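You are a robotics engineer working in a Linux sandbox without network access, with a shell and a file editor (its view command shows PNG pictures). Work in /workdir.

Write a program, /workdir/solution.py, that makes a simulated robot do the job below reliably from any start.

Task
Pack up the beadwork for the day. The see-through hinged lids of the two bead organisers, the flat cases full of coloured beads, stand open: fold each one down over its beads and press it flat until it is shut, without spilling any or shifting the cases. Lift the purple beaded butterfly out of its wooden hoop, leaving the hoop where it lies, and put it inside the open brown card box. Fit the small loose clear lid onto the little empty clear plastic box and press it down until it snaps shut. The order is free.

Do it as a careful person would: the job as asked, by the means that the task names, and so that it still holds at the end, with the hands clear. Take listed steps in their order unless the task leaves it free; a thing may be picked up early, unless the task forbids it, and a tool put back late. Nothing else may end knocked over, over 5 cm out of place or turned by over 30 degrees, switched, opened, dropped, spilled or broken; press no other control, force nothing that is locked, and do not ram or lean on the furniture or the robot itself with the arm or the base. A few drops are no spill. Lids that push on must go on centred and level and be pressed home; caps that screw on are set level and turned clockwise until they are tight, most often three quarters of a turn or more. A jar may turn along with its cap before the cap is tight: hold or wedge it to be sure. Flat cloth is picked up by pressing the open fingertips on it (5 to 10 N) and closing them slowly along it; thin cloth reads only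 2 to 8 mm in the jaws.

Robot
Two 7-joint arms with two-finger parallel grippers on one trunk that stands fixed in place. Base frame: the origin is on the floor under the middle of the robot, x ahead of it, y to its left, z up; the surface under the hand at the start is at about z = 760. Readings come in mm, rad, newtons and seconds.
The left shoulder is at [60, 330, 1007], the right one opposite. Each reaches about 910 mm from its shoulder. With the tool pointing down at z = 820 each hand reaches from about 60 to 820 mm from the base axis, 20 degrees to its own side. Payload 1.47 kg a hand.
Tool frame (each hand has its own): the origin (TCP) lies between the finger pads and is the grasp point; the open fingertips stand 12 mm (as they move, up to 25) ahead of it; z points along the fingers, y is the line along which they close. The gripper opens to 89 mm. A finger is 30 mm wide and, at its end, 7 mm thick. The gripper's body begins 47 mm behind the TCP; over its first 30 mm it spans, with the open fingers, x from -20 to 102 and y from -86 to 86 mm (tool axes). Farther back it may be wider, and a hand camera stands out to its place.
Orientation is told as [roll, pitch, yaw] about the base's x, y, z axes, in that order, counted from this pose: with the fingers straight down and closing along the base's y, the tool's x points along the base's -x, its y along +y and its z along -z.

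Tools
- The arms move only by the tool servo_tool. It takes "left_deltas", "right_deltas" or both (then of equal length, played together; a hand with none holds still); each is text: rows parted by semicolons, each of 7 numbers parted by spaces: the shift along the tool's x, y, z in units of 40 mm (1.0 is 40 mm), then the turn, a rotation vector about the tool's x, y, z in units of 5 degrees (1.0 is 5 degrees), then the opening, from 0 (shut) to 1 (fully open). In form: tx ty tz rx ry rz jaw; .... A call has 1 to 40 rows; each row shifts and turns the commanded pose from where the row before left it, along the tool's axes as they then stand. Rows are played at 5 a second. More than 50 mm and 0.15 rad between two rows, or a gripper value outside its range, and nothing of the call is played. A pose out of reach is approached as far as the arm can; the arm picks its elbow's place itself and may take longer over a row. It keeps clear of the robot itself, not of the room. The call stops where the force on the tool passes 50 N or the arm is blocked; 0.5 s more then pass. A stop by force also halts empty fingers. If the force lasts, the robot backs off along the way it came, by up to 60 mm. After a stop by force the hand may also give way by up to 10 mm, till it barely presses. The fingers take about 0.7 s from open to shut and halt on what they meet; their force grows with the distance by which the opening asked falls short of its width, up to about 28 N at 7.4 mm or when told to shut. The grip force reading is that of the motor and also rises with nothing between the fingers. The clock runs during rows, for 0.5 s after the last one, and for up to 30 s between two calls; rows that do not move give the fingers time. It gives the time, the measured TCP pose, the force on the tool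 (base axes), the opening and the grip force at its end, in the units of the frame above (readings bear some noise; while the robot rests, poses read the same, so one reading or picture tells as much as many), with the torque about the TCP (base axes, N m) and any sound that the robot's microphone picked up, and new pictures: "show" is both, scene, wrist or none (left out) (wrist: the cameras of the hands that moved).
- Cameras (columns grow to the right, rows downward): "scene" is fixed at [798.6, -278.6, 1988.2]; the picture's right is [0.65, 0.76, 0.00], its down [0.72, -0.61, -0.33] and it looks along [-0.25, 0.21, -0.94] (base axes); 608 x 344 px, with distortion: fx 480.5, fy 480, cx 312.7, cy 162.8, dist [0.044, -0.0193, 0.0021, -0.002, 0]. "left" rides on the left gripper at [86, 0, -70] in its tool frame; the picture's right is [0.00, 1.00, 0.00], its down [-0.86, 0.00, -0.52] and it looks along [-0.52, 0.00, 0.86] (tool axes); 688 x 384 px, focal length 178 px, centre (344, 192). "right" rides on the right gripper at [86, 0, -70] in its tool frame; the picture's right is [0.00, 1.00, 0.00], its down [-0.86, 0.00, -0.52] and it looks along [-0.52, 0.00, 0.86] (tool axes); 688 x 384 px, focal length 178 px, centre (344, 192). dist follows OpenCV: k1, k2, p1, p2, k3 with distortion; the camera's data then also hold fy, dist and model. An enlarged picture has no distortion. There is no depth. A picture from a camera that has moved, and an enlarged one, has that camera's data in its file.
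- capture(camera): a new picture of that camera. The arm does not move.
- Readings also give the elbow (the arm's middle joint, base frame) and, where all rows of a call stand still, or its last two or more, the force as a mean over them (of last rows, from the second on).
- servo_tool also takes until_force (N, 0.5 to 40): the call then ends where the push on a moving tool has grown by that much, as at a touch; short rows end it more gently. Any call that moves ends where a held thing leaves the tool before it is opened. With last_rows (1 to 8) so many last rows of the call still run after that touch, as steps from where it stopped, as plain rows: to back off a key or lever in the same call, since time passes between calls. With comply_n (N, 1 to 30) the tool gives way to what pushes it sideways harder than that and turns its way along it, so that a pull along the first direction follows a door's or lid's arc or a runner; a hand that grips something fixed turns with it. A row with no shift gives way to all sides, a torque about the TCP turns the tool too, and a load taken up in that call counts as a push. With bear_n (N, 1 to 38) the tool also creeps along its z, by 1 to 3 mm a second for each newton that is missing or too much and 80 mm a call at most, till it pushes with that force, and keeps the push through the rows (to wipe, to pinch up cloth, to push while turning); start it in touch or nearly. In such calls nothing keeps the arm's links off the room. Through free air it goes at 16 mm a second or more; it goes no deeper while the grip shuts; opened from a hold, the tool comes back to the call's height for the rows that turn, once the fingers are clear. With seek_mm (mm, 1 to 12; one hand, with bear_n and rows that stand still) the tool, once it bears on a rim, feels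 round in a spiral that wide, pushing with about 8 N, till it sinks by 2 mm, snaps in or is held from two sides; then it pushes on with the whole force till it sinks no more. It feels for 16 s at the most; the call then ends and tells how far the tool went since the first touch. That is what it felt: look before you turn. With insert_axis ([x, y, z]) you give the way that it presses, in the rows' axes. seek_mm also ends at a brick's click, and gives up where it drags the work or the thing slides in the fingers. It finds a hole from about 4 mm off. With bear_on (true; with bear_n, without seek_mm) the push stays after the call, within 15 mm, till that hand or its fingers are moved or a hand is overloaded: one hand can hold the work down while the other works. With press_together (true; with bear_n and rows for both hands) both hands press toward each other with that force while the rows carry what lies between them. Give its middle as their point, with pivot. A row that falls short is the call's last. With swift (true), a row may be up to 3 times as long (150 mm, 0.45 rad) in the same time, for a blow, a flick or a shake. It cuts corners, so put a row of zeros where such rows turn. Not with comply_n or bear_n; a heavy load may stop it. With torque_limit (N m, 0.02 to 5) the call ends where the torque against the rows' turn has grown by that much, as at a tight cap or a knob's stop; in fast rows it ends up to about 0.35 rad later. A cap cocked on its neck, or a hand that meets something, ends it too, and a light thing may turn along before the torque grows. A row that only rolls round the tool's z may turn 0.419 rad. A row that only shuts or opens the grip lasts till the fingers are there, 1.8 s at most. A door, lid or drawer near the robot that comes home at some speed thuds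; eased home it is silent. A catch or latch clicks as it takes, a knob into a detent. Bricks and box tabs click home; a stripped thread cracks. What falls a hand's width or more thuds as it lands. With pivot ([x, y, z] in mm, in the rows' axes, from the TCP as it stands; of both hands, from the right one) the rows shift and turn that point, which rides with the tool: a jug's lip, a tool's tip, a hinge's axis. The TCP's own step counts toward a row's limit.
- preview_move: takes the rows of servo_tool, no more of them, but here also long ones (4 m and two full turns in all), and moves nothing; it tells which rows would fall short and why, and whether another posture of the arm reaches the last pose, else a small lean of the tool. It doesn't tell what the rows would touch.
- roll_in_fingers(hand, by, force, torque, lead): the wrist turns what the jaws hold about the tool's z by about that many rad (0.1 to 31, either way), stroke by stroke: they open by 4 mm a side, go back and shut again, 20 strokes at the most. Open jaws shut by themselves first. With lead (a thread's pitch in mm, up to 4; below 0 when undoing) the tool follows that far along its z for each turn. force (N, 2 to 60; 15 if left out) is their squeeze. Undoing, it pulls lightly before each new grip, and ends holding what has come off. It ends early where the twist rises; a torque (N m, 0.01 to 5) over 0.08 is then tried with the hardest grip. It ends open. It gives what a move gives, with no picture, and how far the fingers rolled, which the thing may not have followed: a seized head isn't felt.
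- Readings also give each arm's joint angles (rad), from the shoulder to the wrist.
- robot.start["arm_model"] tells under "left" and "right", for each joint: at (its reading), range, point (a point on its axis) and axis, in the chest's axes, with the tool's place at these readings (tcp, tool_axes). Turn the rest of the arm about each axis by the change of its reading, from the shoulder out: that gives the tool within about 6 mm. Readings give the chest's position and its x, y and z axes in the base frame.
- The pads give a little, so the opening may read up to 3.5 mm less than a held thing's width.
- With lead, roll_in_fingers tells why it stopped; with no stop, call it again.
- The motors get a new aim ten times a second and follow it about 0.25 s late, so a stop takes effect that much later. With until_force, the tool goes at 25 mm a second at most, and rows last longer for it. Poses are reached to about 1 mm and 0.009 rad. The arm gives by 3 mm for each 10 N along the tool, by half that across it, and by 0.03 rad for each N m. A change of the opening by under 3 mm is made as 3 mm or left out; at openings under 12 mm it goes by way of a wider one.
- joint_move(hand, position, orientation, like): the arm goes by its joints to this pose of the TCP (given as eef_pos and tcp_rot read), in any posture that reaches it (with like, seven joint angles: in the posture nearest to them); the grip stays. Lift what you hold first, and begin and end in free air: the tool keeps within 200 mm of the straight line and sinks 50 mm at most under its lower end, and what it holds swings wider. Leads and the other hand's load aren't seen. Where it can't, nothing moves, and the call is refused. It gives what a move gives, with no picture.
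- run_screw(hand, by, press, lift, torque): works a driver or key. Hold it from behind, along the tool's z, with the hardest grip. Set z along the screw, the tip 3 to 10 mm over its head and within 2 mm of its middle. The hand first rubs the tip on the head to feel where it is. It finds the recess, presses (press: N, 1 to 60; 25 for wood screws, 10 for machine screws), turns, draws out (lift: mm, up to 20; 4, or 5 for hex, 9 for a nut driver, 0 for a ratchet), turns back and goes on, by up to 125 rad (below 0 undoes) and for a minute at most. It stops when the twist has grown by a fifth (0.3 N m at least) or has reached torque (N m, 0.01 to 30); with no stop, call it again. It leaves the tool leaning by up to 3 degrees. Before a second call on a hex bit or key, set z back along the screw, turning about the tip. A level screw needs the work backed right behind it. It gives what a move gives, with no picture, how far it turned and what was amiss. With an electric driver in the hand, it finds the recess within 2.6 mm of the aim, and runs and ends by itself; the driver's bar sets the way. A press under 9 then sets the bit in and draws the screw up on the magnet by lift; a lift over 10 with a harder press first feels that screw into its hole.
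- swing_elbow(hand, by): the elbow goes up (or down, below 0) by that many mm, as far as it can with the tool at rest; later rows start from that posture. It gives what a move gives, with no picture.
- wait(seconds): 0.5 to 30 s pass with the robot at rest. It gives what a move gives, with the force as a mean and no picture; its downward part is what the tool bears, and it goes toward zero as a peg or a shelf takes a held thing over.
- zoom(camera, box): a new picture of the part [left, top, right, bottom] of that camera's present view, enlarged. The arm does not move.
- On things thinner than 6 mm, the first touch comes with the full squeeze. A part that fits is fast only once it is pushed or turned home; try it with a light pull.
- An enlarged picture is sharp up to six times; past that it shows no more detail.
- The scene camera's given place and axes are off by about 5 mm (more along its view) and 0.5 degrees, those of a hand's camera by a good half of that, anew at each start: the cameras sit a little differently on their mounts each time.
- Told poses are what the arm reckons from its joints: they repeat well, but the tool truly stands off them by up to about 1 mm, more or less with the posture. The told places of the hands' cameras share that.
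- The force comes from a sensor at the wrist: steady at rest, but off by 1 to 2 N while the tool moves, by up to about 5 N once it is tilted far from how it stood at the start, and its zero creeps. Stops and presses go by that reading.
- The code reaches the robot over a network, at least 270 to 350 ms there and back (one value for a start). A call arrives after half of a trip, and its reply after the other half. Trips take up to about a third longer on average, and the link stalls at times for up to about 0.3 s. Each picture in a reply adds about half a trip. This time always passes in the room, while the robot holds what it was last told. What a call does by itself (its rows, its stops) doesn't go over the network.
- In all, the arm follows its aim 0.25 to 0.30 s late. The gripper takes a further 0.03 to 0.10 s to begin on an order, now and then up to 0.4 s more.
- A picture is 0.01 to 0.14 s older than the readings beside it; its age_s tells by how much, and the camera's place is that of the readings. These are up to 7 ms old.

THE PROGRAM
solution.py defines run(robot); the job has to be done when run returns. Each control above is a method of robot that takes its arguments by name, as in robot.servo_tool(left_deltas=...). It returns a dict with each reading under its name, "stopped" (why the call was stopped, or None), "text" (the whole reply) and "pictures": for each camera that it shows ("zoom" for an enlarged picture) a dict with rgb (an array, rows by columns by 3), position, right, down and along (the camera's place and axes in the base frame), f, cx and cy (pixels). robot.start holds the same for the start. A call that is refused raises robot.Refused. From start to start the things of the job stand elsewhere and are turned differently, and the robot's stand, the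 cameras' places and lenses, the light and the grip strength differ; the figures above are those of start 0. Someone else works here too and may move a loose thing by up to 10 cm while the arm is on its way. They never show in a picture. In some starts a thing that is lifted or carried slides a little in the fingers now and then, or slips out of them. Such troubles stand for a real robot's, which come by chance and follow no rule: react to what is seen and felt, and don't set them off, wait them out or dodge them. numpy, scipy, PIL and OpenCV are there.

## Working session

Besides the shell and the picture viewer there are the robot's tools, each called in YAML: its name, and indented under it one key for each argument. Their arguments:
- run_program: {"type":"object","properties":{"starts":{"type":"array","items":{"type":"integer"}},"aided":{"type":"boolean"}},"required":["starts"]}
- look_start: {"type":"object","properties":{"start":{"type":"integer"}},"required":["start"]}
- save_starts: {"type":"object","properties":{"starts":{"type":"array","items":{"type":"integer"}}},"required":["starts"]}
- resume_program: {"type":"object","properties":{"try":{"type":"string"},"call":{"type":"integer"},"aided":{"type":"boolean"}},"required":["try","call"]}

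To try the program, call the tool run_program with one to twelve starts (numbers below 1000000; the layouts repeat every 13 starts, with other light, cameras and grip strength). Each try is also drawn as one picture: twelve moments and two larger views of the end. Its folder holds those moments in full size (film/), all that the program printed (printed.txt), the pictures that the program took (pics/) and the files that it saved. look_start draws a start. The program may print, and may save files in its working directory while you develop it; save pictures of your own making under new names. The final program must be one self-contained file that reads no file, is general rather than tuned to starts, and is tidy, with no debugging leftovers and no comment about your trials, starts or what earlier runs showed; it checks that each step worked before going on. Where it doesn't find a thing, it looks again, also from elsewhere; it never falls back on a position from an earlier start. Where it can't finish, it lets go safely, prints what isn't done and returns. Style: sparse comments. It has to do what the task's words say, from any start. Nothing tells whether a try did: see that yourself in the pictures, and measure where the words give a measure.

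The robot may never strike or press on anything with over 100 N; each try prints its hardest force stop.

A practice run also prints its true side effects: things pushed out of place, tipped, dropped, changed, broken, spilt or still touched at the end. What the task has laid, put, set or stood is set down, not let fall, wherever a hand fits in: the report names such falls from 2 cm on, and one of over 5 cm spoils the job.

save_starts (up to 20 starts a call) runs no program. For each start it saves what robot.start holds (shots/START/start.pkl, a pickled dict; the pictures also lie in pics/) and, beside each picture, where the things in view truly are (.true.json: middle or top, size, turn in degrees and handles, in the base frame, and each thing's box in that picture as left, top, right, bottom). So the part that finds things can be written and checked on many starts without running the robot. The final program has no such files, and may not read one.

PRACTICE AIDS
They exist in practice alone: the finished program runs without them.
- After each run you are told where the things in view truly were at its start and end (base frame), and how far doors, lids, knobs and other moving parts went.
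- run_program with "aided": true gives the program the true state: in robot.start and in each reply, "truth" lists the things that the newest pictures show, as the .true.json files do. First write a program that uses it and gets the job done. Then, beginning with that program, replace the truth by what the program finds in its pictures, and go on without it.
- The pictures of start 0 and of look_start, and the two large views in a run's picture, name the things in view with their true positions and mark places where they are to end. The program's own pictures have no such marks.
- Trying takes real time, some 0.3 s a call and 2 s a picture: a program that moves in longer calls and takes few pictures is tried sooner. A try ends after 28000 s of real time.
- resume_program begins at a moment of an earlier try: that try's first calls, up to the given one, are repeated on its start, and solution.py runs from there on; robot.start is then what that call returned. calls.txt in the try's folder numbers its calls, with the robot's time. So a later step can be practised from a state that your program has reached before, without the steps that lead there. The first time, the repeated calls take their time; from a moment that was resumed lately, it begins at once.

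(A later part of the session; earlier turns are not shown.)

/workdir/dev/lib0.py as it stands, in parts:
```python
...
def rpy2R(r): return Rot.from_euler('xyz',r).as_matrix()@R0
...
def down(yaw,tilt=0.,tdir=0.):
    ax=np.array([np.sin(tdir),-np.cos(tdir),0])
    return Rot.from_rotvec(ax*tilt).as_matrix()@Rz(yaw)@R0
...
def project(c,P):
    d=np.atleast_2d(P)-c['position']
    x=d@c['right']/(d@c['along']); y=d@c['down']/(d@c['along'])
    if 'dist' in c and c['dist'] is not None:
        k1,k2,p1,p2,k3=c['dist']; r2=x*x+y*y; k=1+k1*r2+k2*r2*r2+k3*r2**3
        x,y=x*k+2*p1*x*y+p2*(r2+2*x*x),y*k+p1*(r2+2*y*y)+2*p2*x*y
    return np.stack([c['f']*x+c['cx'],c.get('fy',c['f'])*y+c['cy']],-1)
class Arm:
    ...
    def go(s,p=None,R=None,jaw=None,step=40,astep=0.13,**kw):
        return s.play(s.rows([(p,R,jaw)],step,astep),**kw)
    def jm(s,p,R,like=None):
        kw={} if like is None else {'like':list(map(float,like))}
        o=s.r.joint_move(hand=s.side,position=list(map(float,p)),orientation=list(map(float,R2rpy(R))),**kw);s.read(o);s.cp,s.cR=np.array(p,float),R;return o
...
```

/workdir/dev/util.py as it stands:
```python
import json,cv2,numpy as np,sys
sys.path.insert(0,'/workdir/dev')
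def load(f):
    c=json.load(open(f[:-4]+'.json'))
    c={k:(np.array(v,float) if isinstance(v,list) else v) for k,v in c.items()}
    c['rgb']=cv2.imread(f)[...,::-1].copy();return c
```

View /workdir/dev/t.png

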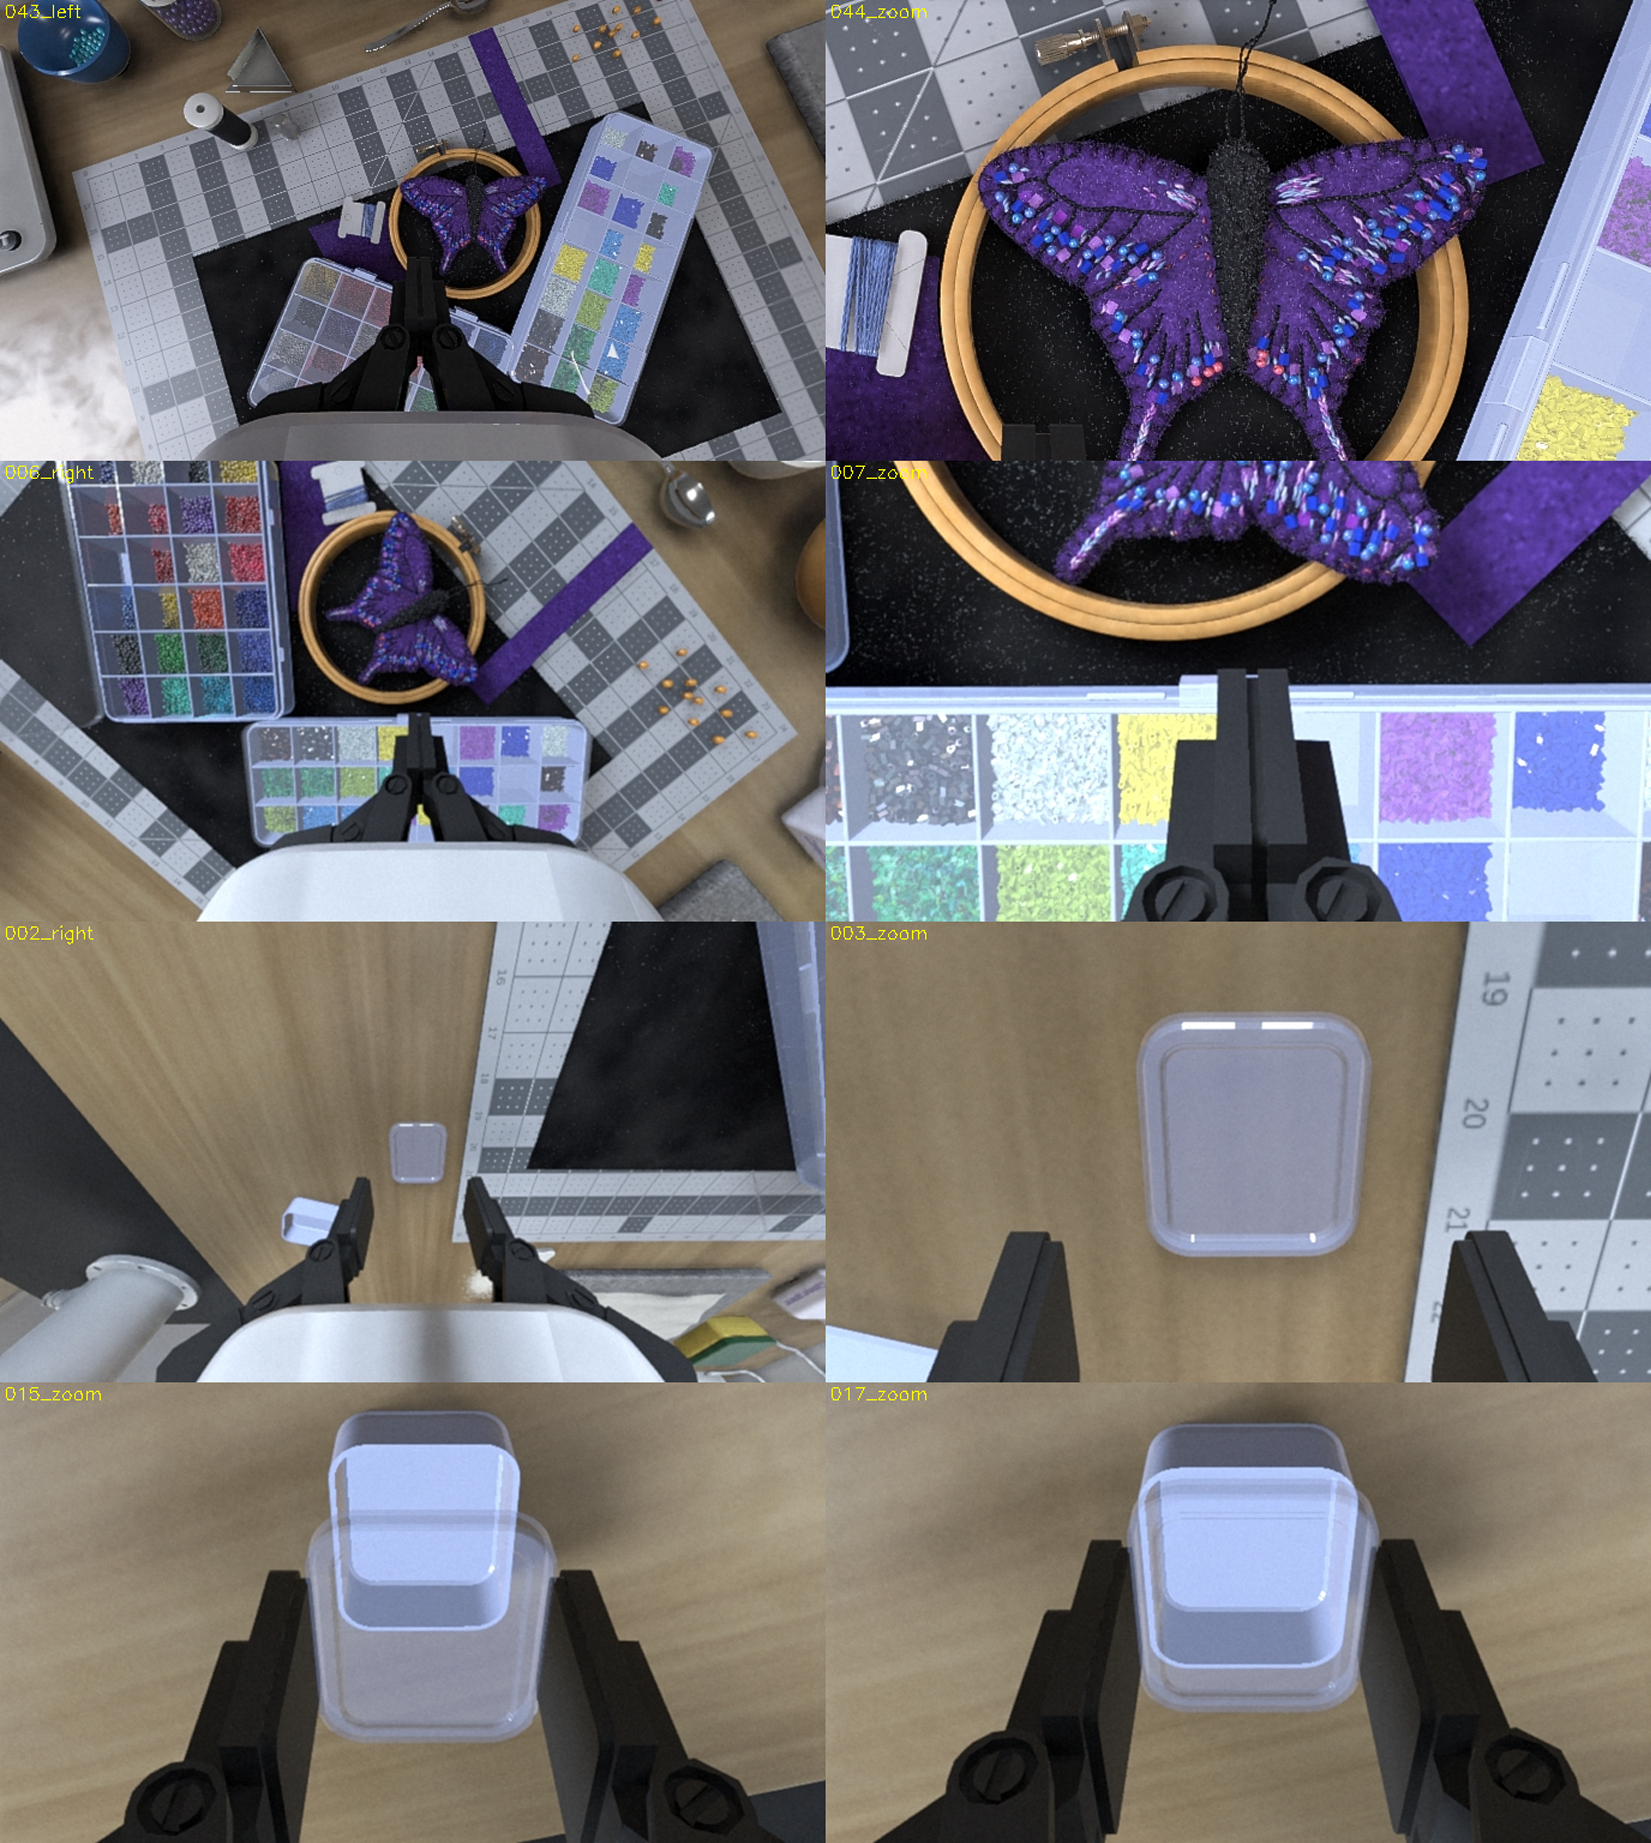

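```bash
cd /workdir; cat > dev/q1.py <<'E'
import pickle,numpy as np,sys
sys.path.insert(0,'dev')
from lib0 import *
np.set_printoptions(precision=3,suppress=True,linewidth=200)
for i in range(0,20,2):
    s=pickle.load(open(f'shots/{i}/start.pkl','rb'))
    for k in ['left','right']:
        c=s['pictures'][k];R=rpy2R(s[k+'_tcp_rot']);p=np.array(s[k+'_eef_pos'])
        print(i,k,R.T@(np.array(c['position'])-p),R.T@np.array(c['along']),c['f'],c['cx'],c['cy'],c['rgb'].shape,c.get('dist'),s[k+'_width'])
    c=s['pictures']['scene'];print('   ',c['rgb'].shape,c['f'],c.get('fy'),c.get('dist'),c.get('model'),[k for k in c])
E
python dev/q1.py; python - <<'E'
import cv2,glob
print({cv2.imread(f).shape for f in glob.glob('/workdir/runs/*/pics/*zoom.png')})
E
cat runs/002_start2/calls.txt | head -20; grep -n "f=" runs/005_start2/printed.txt | head -20
```

```text
0 left [ 86.298   0.973 -70.1  ] [-0.516 -0.002  0.857] 177.8 344.0 192.0 (384, 688, 3) None 88.8
0 right [ 86.8  -0.2 -69.7] [-0.515 -0.     0.857] 177.8 344.0 192.0 (384, 688, 3) None 88.8
    (344, 608, 3) 480.5 480.0 [ 0.044 -0.019  0.002 -0.002  0.   ] radial ['position', 'right', 'down', 'along', 'f', 'cx', 'cy', 'fy', 'dist', 'model', 'age_s', 'rgb']
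2 left [ 85.5   0.3 -69.5] [-0.517  0.     0.856] 177.8 344.0 192.0 (384, 688, 3) None 88.7
2 right [ 86.8   0.5 -69.4] [-0.517  0.     0.856] 177.8 344.0 192.0 (384, 688, 3) None 88.7
    (344, 608, 3) 480.5 480.0 [ 0.044 -0.019  0.002 -0.002  0.   ] radial ['position', 'right', 'down', 'along', 'f', 'cx', 'cy', 'fy', 'dist', 'model', 'age_s', 'rgb']
4 left [ 85.699  -0.671 -69.6  ] [-0.517  0.001  0.856] 177.8 344.0 192.0 (384, 688, 3) None 88.7
4 right [ 86.5   0.5 -69.4] [-0.517  0.001  0.856] 177.8 344.0 192.0 (384, 688, 3) None 88.7
    (344, 608, 3) 366.1 365.7 [ 0.044 -0.019  0.002 -0.002  0.   ] radial ['position', 'right', 'down', 'along', 'f', 'cx', 'cy', 'fy', 'dist', 'model', 'age_s', 'rgb']
6 left [ 87.102  -0.578 -69.899] [-0.518  0.001  0.856] 177.8 344.0 192.0 (384, 688, 3) None 88.9
6 right [ 85.499  -0.671 -69.   ] [-0.518  0.001  0.855] 177.8 344.0 192.0 (384, 688, 3) None 88.9
    (344, 608, 3) 464.3 463.8 [ 0.044 -0.019  0.002 -0.002  0.   ] radial ['position', 'right', 'down', 'along', 'f', 'cx', 'cy', 'fy', 'dist', 'model', 'age_s', 'rgb']
8 left [ 85.761  -0.5   -69.472] [-0.516  0.001  0.856] 177.8 344.0 192.0 (384, 688, 3) None 88.9
8 right [ 86.    0.6 -69.7] [-0.517  0.001  0.856] 177.8 344.0 192.0 (384, 688, 3) None 88.9
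    (344, 608, 3) 379.0 378.6 [ 0.044 -0.019  0.002 -0.002  0.   ] radial ['position', 'right', 'down', 'along', 'f', 'cx', 'cy', 'fy', 'dist', 'model', 'age_s', 'rgb']
10 left [ 87.   -0.2 -69.7] [-0.517  0.     0.856] 177.8 344.0 192.0 (384, 688, 3) None 88.9
10 right [ 85.3    -0.539 -69.499] [-0.517  0.     0.856] 177.8 344.0 192.0 (384, 688, 3) None 88.9
    (344, 608, 3) 480.5 480.0 [ 0.044 -0.019  0.002 -0.002  0.   ] radial ['position', 'right', 'down', 'along', 'f', 'cx', 'cy', 'fy', 'dist', 'model', 'age_s', 'rgb']
12 left [ 85.7  -0.1 -69.7] [-0.518  0.     0.856] 177.8 344.0 192.0 (384, 688, 3) None 88.8
12 right [ 86.502   0.827 -69.5  ] [-0.516  0.     0.857] 177.8 344.0 192.0 (384, 688, 3) None 88.8
    (344, 608, 3) 480.5 480.0 [ 0.044 -0.019  0.002 -0.002  0.   ] radial ['position', 'right', 'down', 'along', 'f', 'cx', 'cy', 'fy', 'dist', 'model', 'age_s', 'rgb']
14 left [ 85.5  -0.4 -69.7] [-0.517  0.001  0.856] 177.8 344.0 192.0 (384, 688, 3) None 88.7
14 right [ 86.46    0.673 -69.273] [-0.516  0.001  0.856] 177.8 344.0 192.0 (384, 688, 3) None 88.7
    (344, 608, 3) 480.5 480.0 [ 0.044 -0.019  0.002 -0.002  0.   ] radial ['position', 'right', 'down', 'along', 'f', 'cx', 'cy', 'fy', 'dist', 'model', 'age_s', 'rgb']
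16 left [ 86.912  -0.567 -70.039] [-0.517 -0.002  0.856] 177.8 344.0 192.0 (384, 688, 3) None 88.8
16 right [ 85.462  -0.3   -69.171] [-0.516 -0.002  0.856] 177.8 344.0 192.0 (384, 688, 3) None 88.8
    (344, 608, 3) 401.9 401.4 [ 0.044 -0.019  0.002 -0.002  0.   ] radial ['position', 'right', 'down', 'along', 'f', 'cx', 'cy', 'fy', 'dist', 'model', 'age_s', 'rgb']
18 left [ 85.2    0.03 -69.7 ] [-0.516  0.     0.856] 177.8 344.0 192.0 (384, 688, 3) None 88.8
18 right [ 86.801   0.526 -69.3  ] [-0.516  0.001  0.856] 177.8 344.0 192.0 (384, 688, 3) None 88.8
    (344, 608, 3) 480.5 480.0 [ 0.044 -0.019  0.002 -0.002  0.   ] radial ['position', 'right', 'down', 'along', 'f', 'cx', 'cy', 'fy', 'dist', 'model', 'age_s', 'rgb']
{(384, 688, 3), (346, 608, 3)}
1 0.2 s zoom
2 0.6 s zoom
3 1.1 s zoom
4 1.5 s zoom
5 1.9 s zoom
6 2.3 s zoom
7 3.5 s servo_tool
8 7.0 s joint_move
9 8.7 s servo_tool
10 11.4 s servo_tool
11 13.0 s servo_tool
12 13.6 s zoom
13 16.2 s servo_tool
14 16.5 s preview_move
8:f=5 right t 14.1 p [723.    4.3 817.8] err [0. 0. 0.] [ 1 -4 -1] w 0.0 F [0.1 0.5 0.7] gf 17.9 []
10:f=8 right t 16.1 p [723.4   4.4 815.5] err [0. 0. 0.] [ 0 -2 -1] w 0.0 F [-0.1  0.3  0.9] gf 18.3 ['heard: thud']
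12:f=11 right t 18.1 p [723.8   4.6 815.7] err [0. 0. 0.] [ 0 -2 -1] w 0.0 F [-0.3  0.1  0.7] gf 18.0 []
14:f=15 right t 20.5 p [723.8   4.9 815.7] err [0. 0. 0.] [ 3 -9  0] w 0.0 F [-0.1  0.4  1.1] gf 18.1 []
16:f=20 right t 23.2 p [723.9   5.  815.7] err [0. 0. 0.] [ 3 -9  0] w 0.0 F [-0.2  0.1  2.6] gf 18.4 []
18:f=25 right t 26.4 p [724.3   5.1 815.5] err [0. 0. 0.] [ 0 -2 -1] w 0.0 F [-0.1  0.1  3.2] gf 18.0 []
20:f=30 right t 29.9 p [724.5   5.3 815.5] err [0. 0. 0.] [ 0 -6 -2] w 0.0 F [0.7 0.6 2.9] gf 18.0 []
30:f=5 left t 49.0 p [715.8 155.1 818.9] err [0. 0. 0.] [ 1  1 -1] w 0.0 F [0.7 0.1 0.5] gf 18.2 []
32:f=8 left t 50.7 p [715.9 155.1 818.9] err [0. 0. 0.] [ 1  1 -1] w 0.0 F [0.7 0.1 0.5] gf 17.7 []
34:f=11 left t 52.6 p [716.6 155.  819.2] err [0. 0. 0.] [ 1  1 -1] w 0.0 F [0.3 0.2 0.6] gf 17.7 []
36:f=15 left t 55.0 p [716.5 154.9 819.2] err [0. 0. 0.] [ 2 -4  1] w 0.0 F [0.4 0.1 1.1] gf 18.7 []
38:f=20 left t 57.6 p [716.3 155.2 817.6] err [0. 0. 0.] [-1 -5  3] w 0.0 F [0.6 0.  0.2] gf 18.0 ['heard: thud']
40:f=25 left t 60.8 p [716.8 155.4 814.9] err [0. 0. 0.] [ 0 -2  2] w 0.0 F [0.6 0.2 1.9] gf 17.7 []
42:f=30 left t 64.1 p [717.4 154.8 815. ] err [0. 0. 0.] [ 2 -4  3] w 0.0 F [1.2 0.2 3. ] gf 17.7 []
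```

```bash
cd /workdir; cat > dev/q1.py <<'E'
import pickle,numpy as np,sys
sys.path.insert(0,'dev')
from lib0 import *
np.set_printoptions(precision=4,suppress=True,linewidth=200)
for i in range(0,12):
    s=pickle.load(open(f'shots/{i}/start.pkl','rb'))
    for k in ['left','right']:
        c=s['pictures'][k];m=s['arm_model'][k]
        print(i,k,s[k+'_eef_pos'],s[k+'_tcp_rot'],np.round(np.array(m['tcp'])+s['chest position'],1),c['position'],c['right'],c['along'])
print(np.array(m['at'])/(2*np.pi/4096), s['right_joint angles'], m['at'])
E
python dev/q1.py; for f in runs/012_start2/pics/*right.json; do echo $f $(python -c "import json;d=json.load(open('$f'));print(d['position'],d['right'],d['along'])"); done; cut -c1-150 runs/012_start2/printed.txt | grep " t "
```

```text
0 left [363.4, 147.0, 1095.3] [0.0, 0.0, 0.002] [ 363.5  147.1 1095.4] [ 277.1  147.8 1165.4] [-0.001   1.     -0.0013] [ 0.5157 -0.0006 -0.8567]
0 right [454.7, -662.4, 1092.5] [0.0, 0.0, 0.0] [ 455.  -662.6 1092.5] [ 367.9 -662.6 1162.2] [ 0.0001  1.     -0.0001] [ 0.5155 -0.0002 -0.8569]
1 left [353.2, 169.7, 1103.7] [0.0, 0.0, 0.0] [ 353.2  169.6 1103.7] [ 267.3  169.3 1173.6] [0.0013 1.     0.0011] [ 0.518   0.0003 -0.8554]
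1 right [359.3, -154.3, 1134.2] [0.0, 0.0, 0.002] [ 359.5 -154.3 1134.2] [ 272.9 -153.8 1203.6] [-0.      1.     -0.0001] [ 0.5185  0.     -0.8551]
2 left [414.4, 206.5, 1088.4] [0.0, 0.0, 0.0] [ 414.3  206.6 1088.4] [ 328.9  206.8 1157.9] [0.0011 1.     0.0007] [ 0.5173  0.     -0.8558]
2 right [375.2, -111.2, 1065.4] [0.0, 0.0, 0.0] [ 375.3 -111.4 1065.5] [ 288.4 -110.7 1134.8] [0.0003 1.     0.0005] [ 0.5171  0.0003 -0.8559]
3 left [364.3, 143.3, 1151.8] [0.0, 0.0, -0.002] [ 364.3  143.4 1151.8] [ 277.1  143.6 1221.5] [ 0.0004  1.     -0.0018] [ 0.5174 -0.0017 -0.8557]
3 right [416.2, -202.9, 1067.0] [0.0, 0.0, 0.0] [ 416.2 -202.7 1066.9] [ 330.1 -203.3 1136.2] [ 0.0009  1.     -0.0015] [ 0.518  -0.0018 -0.8554]
4 left [365.2, 142.1, 1121.5] [0.0, 0.0, -0.002] [ 365.1  142.1 1121.5] [ 279.5  141.6 1191.1] [0.0009 1.     0.0002] [ 0.5174 -0.0003 -0.8558]
4 right [432.3, -164.1, 1064.8] [0.0, 0.0, 0.0] [ 432.2 -163.9 1064.7] [ 345.8 -163.6 1134.2] [-0.0007  1.      0.0005] [ 0.5168  0.0007 -0.8561]
5 left [420.9, 190.9, 1074.0] [0.002, 0.002, -0.002] [ 420.7  191.  1074.1] [ 334.8  191.8 1143.8] [0.0019 1.     0.0025] [ 0.5165  0.0012 -0.8563]
5 right [441.9, -677.3, 1022.3] [0.0, 0.0, 0.0] [ 441.8 -677.2 1022.6] [ 354.7 -677.4 1091.7] [0.0009 1.     0.0016] [ 0.5177  0.0008 -0.8556]
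6 left [362.1, 150.8, 1127.8] [-0.002, 0.0, 0.003] [ 361.8  150.9 1127.9] [ 275.   150.1 1197.7] [-0.003   1.     -0.0008] [ 0.5176  0.0008 -0.8556]
6 right [370.4, -126.8, 1142.5] [0.0, 0.0, -0.002] [ 370.3 -126.7 1142.4] [ 284.9 -127.3 1211.5] [0.0014 1.     0.0003] [ 0.5181 -0.0005 -0.8553]
7 left [390.1, 249.2, 1065.8] [0.0, 0.002, 0.0] [ 390.   249.4 1065.5] [ 304.2  248.4 1135.7] [-0.0008  1.      0.0012] [ 0.516   0.0014 -0.8566]
7 right [443.3, -132.4, 1051.4] [-0.002, 0.0, 0.0] [ 443.2 -132.2 1051.1] [ 357.4 -131.8 1120.5] [-0.0004  1.     -0.0012] [ 0.5158 -0.0008 -0.8568]
8 left [399.9, 232.9, 1050.7] [0.0, -0.002, 0.0] [ 399.7  233.  1050.7] [ 314.   232.4 1120. ] [0.     1.     0.0007] [ 0.518   0.0005 -0.8554]
8 right [367.4, -135.3, 1080.4] [0.0, 0.0, 0.0] [ 367.3 -135.2 1080.7] [ 281.4 -134.7 1150.1] [-0.0002  1.      0.0004] [ 0.5168  0.0005 -0.8561]
9 left [427.4, 176.8, 1048.7] [0.0, 0.002, 0.0] [ 427.5  176.7 1048.8] [ 341.9  176.5 1118.6] [-0.0003  1.      0.0015] [ 0.5163  0.0014 -0.8564]
9 right [438.6, -148.0, 1060.9] [0.0, 0.0, 0.0] [ 438.6 -147.9 1060.9] [ 352.2 -147.1 1130.4] [-0.0002  1.      0.0009] [ 0.5172  0.0009 -0.8559]
10 left [377.0, 106.1, 1084.3] [0.0, 0.0, 0.0] [ 377.2  106.2 1084.2] [ 290.   105.9 1154. ] [0.0013 1.     0.001 ] [ 0.5171  0.0003 -0.8559]
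10 right [405.9, -222.1, 1100.6] [-0.002, 0.0, 0.0] [ 406.2 -221.9 1100.7] [ 320.6 -222.5 1170.1] [ 0.0016  1.     -0.0007] [ 0.517  -0.0014 -0.856 ]
11 left [376.6, 106.9, 1147.3] [0.0, 0.0, 0.0] [ 376.6  107.2 1147.3] [ 290.7  107.6 1217.2] [0.0006 1.     0.0018] [ 0.5178  0.0013 -0.8555]
11 right [420.8, -192.9, 1083.8] [0.0, -0.002, 0.0] [ 420.9 -192.8 1083.6] [ 334.1 -192.8 1153.1] [0.0002 1.     0.0019] [ 0.519   0.0015 -0.8548]
[ 1058.4748  -412.1042  -592.6671  1300.8181  -316.6467  1022.6334 -1512.3332] [1.623, -0.632, -0.909, 1.995, -0.485, 1.569, -2.32] [1.62368, -0.63216, -0.90914, 1.99543, -0.48573, 1.5687, -2.31989]
runs/012_start2/pics/000_right.json [288.4, -110.7, 1134.8] [0.0003, 1.0, 0.0005] [0.5171, 0.0003, -0.8559]
runs/012_start2/pics/002_right.json [428.9, -23.3, 899.3] [1.0, -0.0032, 0.0016] [-0.0002, -0.5189, -0.8548]
runs/012_start2/pics/004_right.json [429.8, -22.2, 859.4] [1.0, -0.0027, 0.0014] [-0.0002, -0.5185, -0.8551]
runs/012_start2/pics/011_right.json [428.9, -22.8, 883.9] [1.0, -0.0027, 0.0021] [0.0004, -0.5186, -0.855]
runs/012_start2/pics/013_right.json [416.9, -208.9, 898.7] [-0.3261, -0.9453, 0.0013] [-0.4883, 0.1673, -0.8565]
runs/012_start2/pics/016_right.json [416.6, -208.0, 876.6] [-0.3238, -0.9461, 0.0018] [-0.4889, 0.1657, -0.8564]
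runs/012_start2/pics/024_right.json [416.6, -208.5, 867.1] [-0.3307, -0.9437, -0.0015] [-0.4859, 0.1716, -0.857]
runs/012_start2/pics/026_right.json [416.4, -208.8, 896.8] [-0.3311, -0.9436, -0.0019] [-0.4855, 0.1721, -0.8571]
 right t 2.5 p [ 430.  -110.2  899.8] err [ 0.  -0.2 -0.2] [-2 -2 -3] w 88.7 F [0.  0.5 0.1] gf 0.1 []
 right t 3.9 p [ 429.2 -110.2  829.8] err [-0.8 -0.2 -0.2] [-2 -2 -1] w 54.7 F [0.  0.3 0.1] gf 0.0 []
 right t 5.5 p [ 430.3 -109.3  790.4] err [0.3 0.7 0.4] [-2 -2 -1] w 54.7 F [ 0.1 -0.2 -0.1] gf 0.0 []
 right t 9.6 p [ 429.8 -109.8  782.4] err [0. 0. 0.] [-2 -2 -1] w 54.7 F [-0.1 -0.2  0.3] gf 0.2 []
 right t 10.6 p [ 429.6 -109.6  784.6] err [-0.2  0.2  0. ] [-2 -4 -1] w 54.7 F [0.2 0.4 0.1] gf 0.0 []
 right t 12.1 p [ 429.7 -109.6  784.5] err [-0.1  0.2 -0.1] [-2 -4 -1] w 43.2 F [0.  0.3 0. ] gf 20.7 []
 right t 13.7 p [ 429.7 -109.8  814.7] err [-0.1  0.   0.1] [-2 -4 -1] w 43.2 F [0.1 0.4 0. ] gf 20.8 []
 right t 18.1 p [ 335.6 -181.5  829. ] err [-0.4 -0.5 -1. ] [-3 -1 -1] w 43.2 F [-0.2 -0.1  0.1] gf 20.1 []
 right t 19.8 p [ 335.5 -181.2  807.3] err [-0.5 -0.2 -0.7] [-3 -1  3] w 43.2 F [-0.2  0.  -0.3] gf 20.6 []
2 right t 24.0 p [ 336.  -180.9  799.1] err [0. 0. 0.] [-3 -1  3] w 43.2 F [-0.1  0.3  0.7] gf 20.3 []
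6 right t 25.9 p [ 335.9 -180.7  799. ] err [0. 0. 0.] [-3 -1  3] w 43.2 F [0.4 0.2 1.2] gf 20.2 []
12 right t 28.6 p [ 336.2 -180.4  797.8] err [0. 0. 0.] [-3 -1  3] w 43.2 F [0.  0.  1.3] gf 20.5 ['heard: snap']
20 right t 32.3 p [ 337.5 -179.9  797.9] err [0. 0. 0.] [ 2 -5  3] w 43.2 F [ 0.3 -0.1  0.9] gf 20.5 []
 right t 33.5 p [ 335.7 -180.6  797.6] err [-1.8 -0.7 -0.3] [ 1 -3 -4] w 55.8 F [-0.2  0.2 -0.1] gf 0.0 []
 right t 35.8 p [ 335.6 -180.8  827.3] err [-1.9 -0.9 -0.6] [ 1 -3 -5] w 55.8 F [-0.1  0.3 -0.2] gf 0.1 []
```

```bash
cd /workdir; ls runs/012_start2/pics | grep png | tr '\n' ' '; cat > dev/q2.py <<'E'
from util import *
from lib0 import *
def ortho(c,C,half,res,z):
    xs=np.arange(-half,half,res)
    U,V=np.meshgrid(xs,xs)
    B=np.stack([C[0]+U,C[1]-V,0*U+z],-1)
    u=project(c,B.reshape(-1,3)).reshape(U.shape+(2,)).astype(np.float32)-0.5
    return cv2.remap(c['rgb'],u[...,0],u[...,1],cv2.INTER_CUBIC)
import glob
fs=['003','005','012']
out=[]
for f in fs:
    c=load(f'runs/012_start2/pics/{f}_zoom.png');w=ortho(c,(445,-100),45,0.15,763)
    for k in range(0,600,100): cv2.line(w,(k,0),(k,600),(255,0,0),1);cv2.line(w,(0,k),(600,k),(255,0,0),1)
    out.append(w)
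cv2.imwrite('dev/t.png',np.hstack(out)[...,::-1])
E
PYTHONPATH=dev python dev/q2.py
```

```text
000_left.png 000_right.png 000_scene.png 002_right.png 003_zoom.png 004_right.png 006_zoom.png 011_right.png 012_zoom.png 013_right.png 015_zoom.png 016_right.png 017_zoom.png 024_right.png 025_zoom.png 026_right.png 027_zoom.png Traceback (most recent call last):
  File "/workdir/dev/q2.py", line 1, in <module>
    from util import *
  File "/workdir/dev/util.py", line 1, in <module>
    import json,cv2,numpy as np,sys
ModuleNotFoundError: No module named 'cv2'
```

View /workdir/dev/t.png

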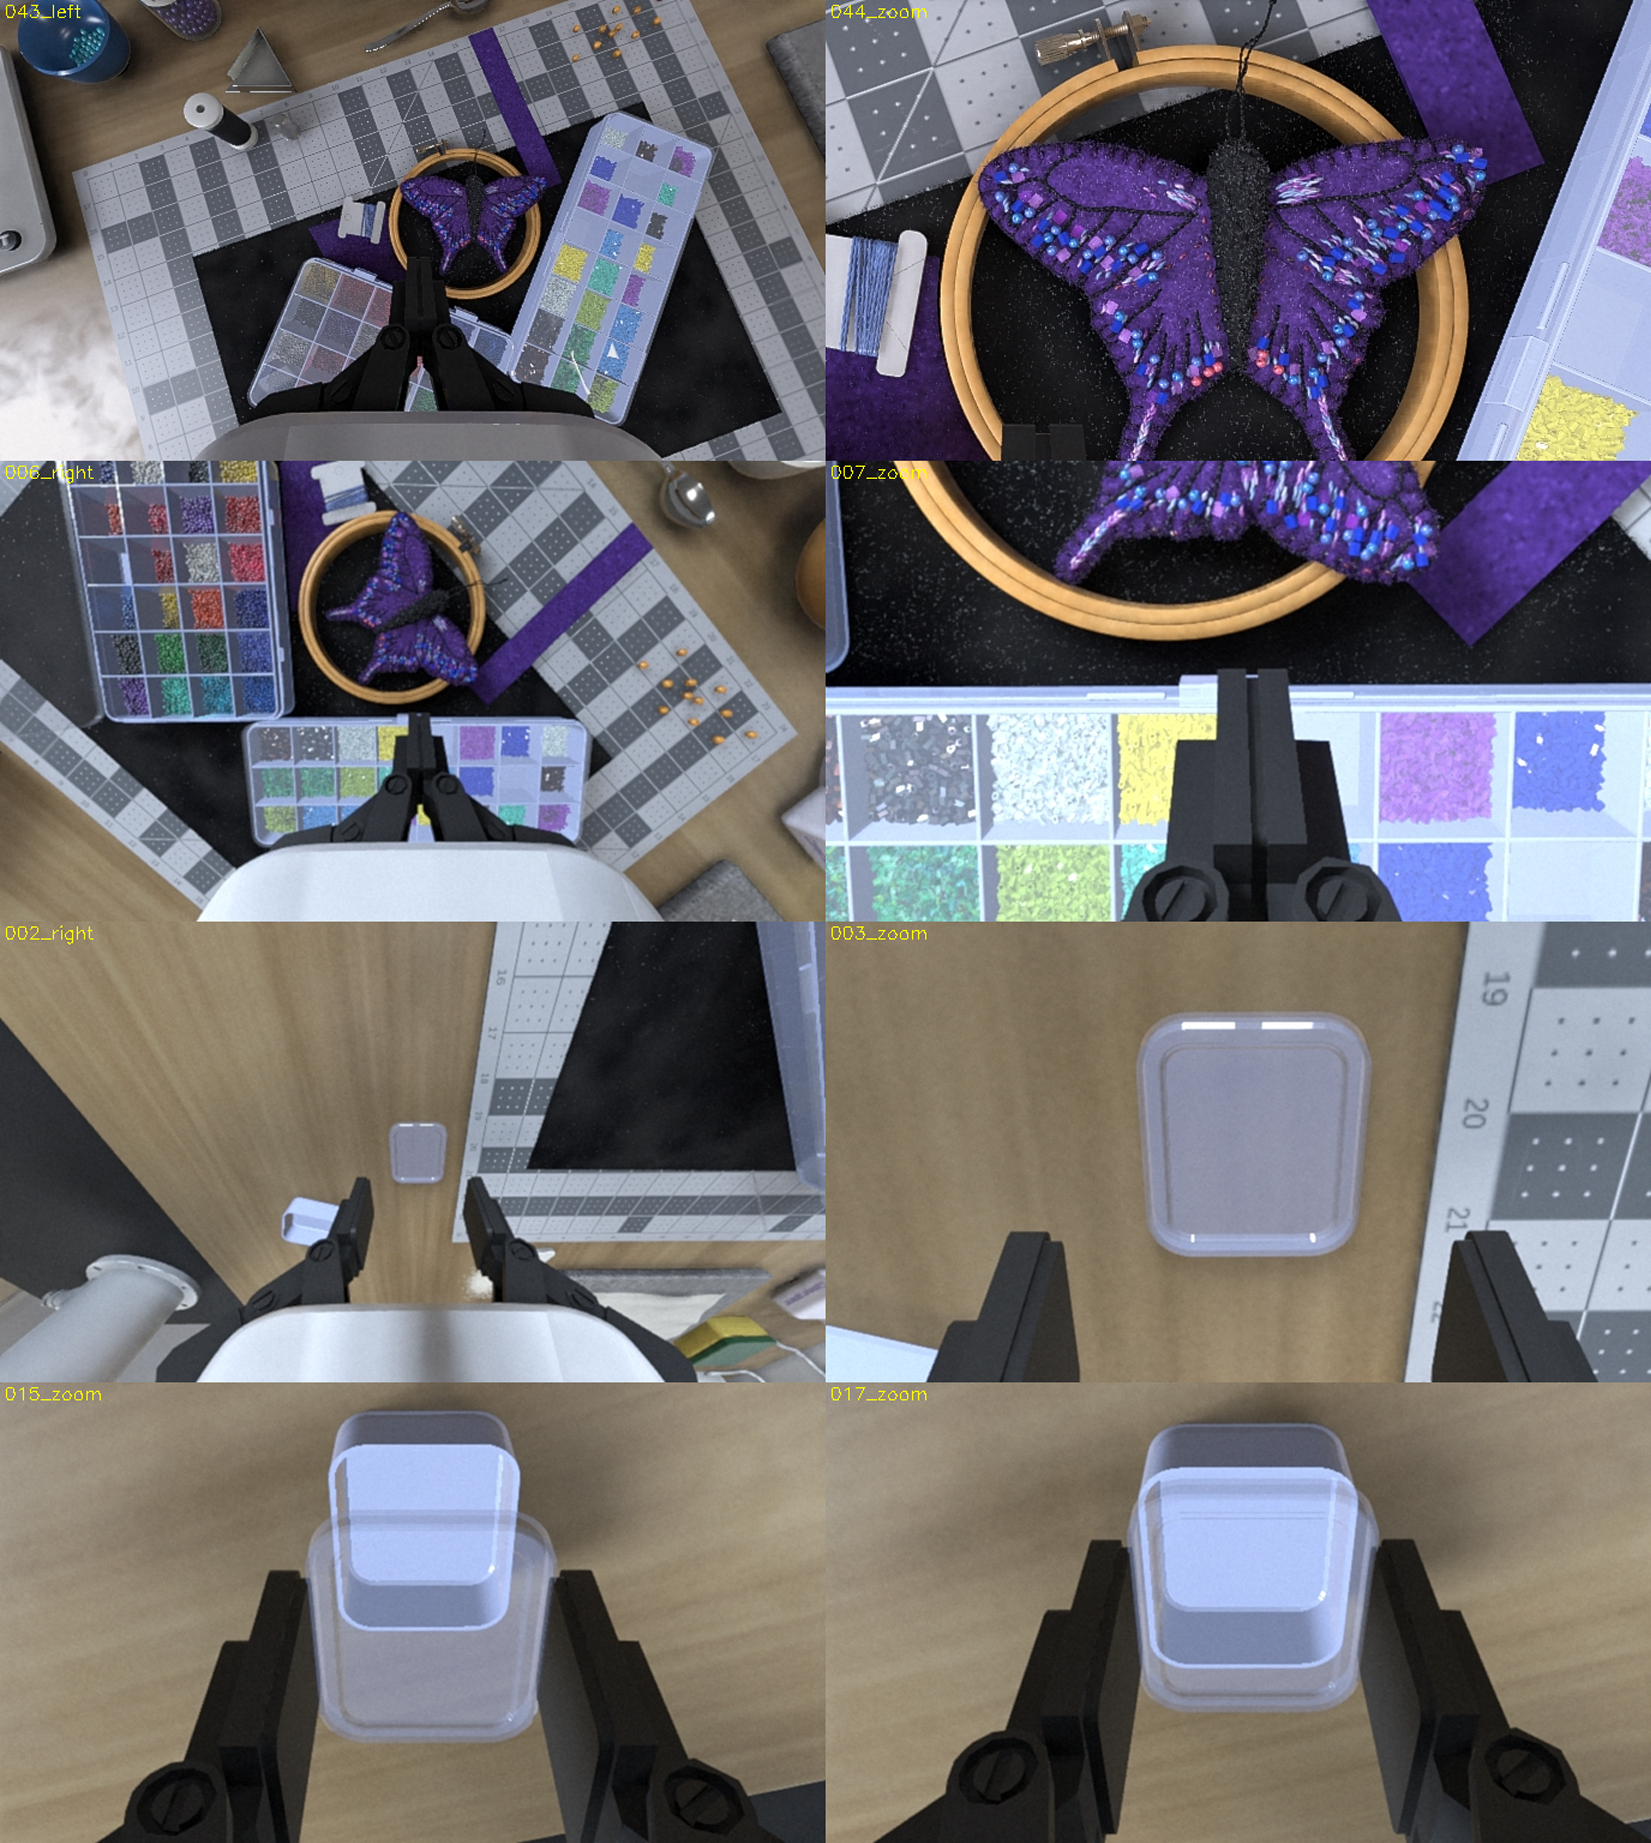

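```bash
cd /workdir; cat > dev/e11.py <<'E'
def run(robot):
    A=Arm(robot,'right');log=[]
    R=down(np.pi)
    A.jm([500,-120,900],R)
    P=np.array([500,-120,830.])
    A.go(P,R,0.62)
    steps=[(0,0,0),(0,.3,0),(0,.6,0),(0,.9,0),(0,1.2,0),(0,1.5,0),(0,0,0),(.4,0,0),(.8,0,0),(1.2,0,0),(1.6,0,0),(0,0,0),(30,20,0),(0,0,0),(0,0,-30),(0,0,0),(-30,-20,0),(0,0,0)]
    for d in steps:
        o=A.go(P+d,R)
        z=robot.zoom(camera='right',box=[258,110,430,206])
        log.append((d,A.p,A.R,z['pictures']['zoom']))
    pickle.dump(log,open('log.pkl','wb'))
E
cat dev/lib0.py dev/e11.py > solution.py
```

```text
(no output)
```

run_program:
  starts: [2]

```text
start 2: the program ran to its end; ended at 32 s after 38 calls; force stops 0; side effects: none; picture: runs/018_start2/film.png
truly, at the start (base frame, mm): cut bead organiser lid middle [659.0, -63.0, 831.0], turned to 91.0 degrees (shut 0.0, open 180.0); seed bead organiser lid middle [626.0, 239.0, 846.0], turned to 91.0 degrees (shut 0.0, open 180.0); beaded felt butterfly middle [778.0, 65.0, 777.0], turned -90.0 degrees; brown gift box top [377.0, 292.0, 761.0], turned -80.0 degrees; small findings box middle [336.0, -181.0, 769.0], turned -19.0 degrees; small findings box lid middle [430.0, -110.0, 763.0], turned -90.0 degrees; brown gift box middle [377.0, 292.0, 777.0], turned -80.0 degrees; tailor's chalk middle [562.0, -244.0, 763.0], turned -55.0 degrees; seed bead organiser middle [679.0, 190.0, 775.0], turned 47.0 degrees; black felt sheet middle [674.0, 102.0, 764.0], turned -90.0 degrees; cut bead organiser middle [698.0, -22.0, 775.0], turned 137.0 degrees
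truly, at the end (base frame, mm): cut bead organiser lid middle [659.0, -63.0, 831.0], turned to 91.0 degrees (shut 0.0, open 180.0); seed bead organiser lid middle [626.0, 239.0, 846.0], turned to 91.0 degrees (shut 0.0, open 180.0); beaded felt butterfly middle [778.0, 65.0, 777.0], turned -90.0 degrees; brown gift box top [377.0, 292.0, 761.0], turned -80.0 degrees; small findings box middle [336.0, -181.0, 769.0], turned -19.0 degrees; small findings box lid middle [430.0, -110.0, 763.0], turned -90.0 degrees; tailor's chalk middle [562.0, -244.0, 763.0], turned -55.0 degrees; cut bead organiser middle [698.0, -22.0, 775.0], turned 137.0 degrees; black felt sheet middle [674.0, 102.0, 764.0], turned -90.0 degrees; grid mat middle [708.0, 100.0, 761.0], turned -90.0 degrees; brown gift box middle [377.0, 292.0, 777.0], turned -80.0 degrees; embroidery hoop inner ring middle [771.0, 82.0, 769.0], turned -93.0 degrees; embroidery hoop outer ring middle [778.0, 81.0, 769.0], turned -93.0 degrees; wool pressing mat middle [710.0, -400.0, 766.0], turned -90.0 degrees; linen square middle [715.0, -404.0, 773.0], its own corners [[609.0, -304.0, 773.0], [611.0, -498.0, 773.0], [808.0, -498.0, 776.0], [806.0, -303.0, 773.0]], 100% lying open; seed bead organiser middle [679.0, 190.0, 775.0], turned 47.0 degrees
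truly, parts that move: cut bead organiser lid turns from 0 (shut) to 180 (open) degrees: 91 at the start, 91 to 91 on the way, 91 at the end; seed bead organiser lid turns from 0 (shut) to 180 (open) degrees: 91 at the start, 91 to 91 on the way, 91 at the end
```

```bash
cd /workdir; ls runs/018_start2; cat > dev/q2.py <<'E'
import sys;sys.path.insert(0,'dev')
from util import *
from lib0 import *
np.set_printoptions(precision=2,suppress=True,linewidth=200)
log=pickle.load(open('runs/018_start2/log.pkl','rb'))
def ortho(c,C,half,res,z):
    xs=np.arange(-half,half,res)
    U,V=np.meshgrid(xs,xs)
    B=np.stack([C[0]+U,C[1]+V,0*U+z],-1)
    u=project(c,B.reshape(-1,3)).reshape(U.shape+(2,)).astype(np.float32)-0.5
    return cv2.remap(c['rgb'],u[...,0],u[...,1],cv2.INTER_CUBIC).mean(2).astype(np.float32)
def arr(c): return {k:(np.array(v) if isinstance(v,list) else v) for k,v in c.items()}
c0=arr(log[0][3]);w0=ortho(c0,(520,-120),18,0.1,763)
def shift(w):
    M=np.eye(2,3,dtype=np.float32);_,M=cv2.findTransformECC(w0,w,M,cv2.MOTION_TRANSLATION);return M[:,2]*0.1
for d,p,R,c in log:
    c=arr(c)
    if abs(d[0])>10: continue
    a=shift(ortho(c,(520,-120),18,0.1,763))
    c2=dict(c0);c2.update(rgb=c['rgb'],position=c0['position']+d)
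    b=shift(ortho(c2,(520,-120),18,0.1,763))
    c3=dict(c0);dR=R@log[0][2].T;c3.update(rgb=c['rgb'],position=p+dR@(c0['position']-log[0][1]),**{k:dR@c0[k] for k in['right','down','along']})
    e=shift(ortho(c3,(520,-120),18,0.1,763))
    print(d,'told',p-[500,-120,830],'resid told cam',a,'cmd',b,'told tcp',e,'mount',R.T@(c['position']-p))
E
python dev/q2.py
```

```text
calls.txt
film
film.png
log.pkl
pics
printed.txt
solution.py
(0, 0, 0) told [-0.2  0.1  0. ] resid told cam [-0.  0.] cmd [-0.  0.] told tcp [-0.  0.] mount [ 85.86  -0.63 -69.87]
(0, 0.3, 0) told [-0.2  0.1  0. ] resid told cam [0.04 0.01] cmd [-0.    0.31] told tcp [-0.    0.01] mount [ 85.86  -0.63 -69.77]
(0, 0.6, 0) told [-0.2  0.1  0. ] resid told cam [ 0.04 -0.  ] cmd [-0.    0.59] told tcp [-0.   -0.01] mount [ 85.86  -0.63 -69.77]
(0, 0.9, 0) told [-0.3  1.1  0.1] resid told cam [-0.11  0.18] cmd [ 0.31 -0.06] told tcp [0.16 0.04] mount [ 85.36  -0.73 -69.47]
(0, 1.2, 0) told [-0.2  1.   0.1] resid told cam [-0.11  0.25] cmd [0.32 0.31] told tcp [0.26 0.01] mount [ 85.26  -0.83 -69.47]
(0, 1.5, 0) told [-0.2  1.   0.1] resid told cam [-0.06  0.16] cmd [0.32 0.62] told tcp [0.27 0.02] mount [ 85.26  -0.73 -69.37]
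(0, 0, 0) told [ 0.  -0.1  0.2] resid told cam [ 0.23 -0.19] cmd [-0.03  0.12] told tcp [ 0.07 -0.09] mount [ 85.66  -0.53 -69.27]
(0.4, 0, 0) told [-0.1  0.   0.2] resid told cam [ 0.19 -0.18] cmd [0.37 0.04] told tcp [-0.04 -0.06] mount [ 85.76  -0.53 -69.37]
(0.8, 0, 0) told [1.1 0.4 0.4] resid told cam [0.1 0.1] cmd [-0.2  -0.32] told tcp [ 0.08 -0.03] mount [ 85.56  -0.73 -69.37]
(1.2, 0, 0) told [1.  0.3 0.3] resid told cam [0.04 0.1 ] cmd [ 0.24 -0.31] told tcp [ 0.08 -0.12] mount [ 85.56  -0.83 -69.47]
(1.6, 0, 0) told [ 2.2 -0.2  0.3] resid told cam [ 0.22 -0.12] cmd [-0.67  0.28] told tcp [-0.03 -0.03] mount [ 85.86  -0.53 -69.47]
(0, 0, 0) told [-0.4  0.1  0. ] resid told cam [ 0.14 -0.06] cmd [0.19 0.13] told tcp [-0.01  0.12] mount [ 85.86  -0.43 -69.57]
(0, 0, 0) told [-0.7 -0.5 -0.3] resid told cam [0.13 0.05] cmd [0.38 0.09] told tcp [ 0.16 -0.36] mount [ 85.9   -1.27 -69.5 ]
(0, 0, -30) told [  0.   -0.6 -30.1] resid told cam [1.42 0.1 ] cmd [1.27 0.75] told tcp [1.5  0.04] mount [ 85.46  -0.63 -69.37]
(0, 0, 0) told [-0.1 -0.4  0.1] resid told cam [ 0.13 -0.08] cmd [-0.13  0.35] told tcp [ 0.04 -0.15] mount [ 86.    -0.73 -69.5 ]
(0, 0, 0) told [ 0.2 -0.1  0.2] resid told cam [0.06 0.08] cmd [0.05 0.29] told tcp [0.34 0.08] mount [ 85.16  -0.63 -68.97]
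```

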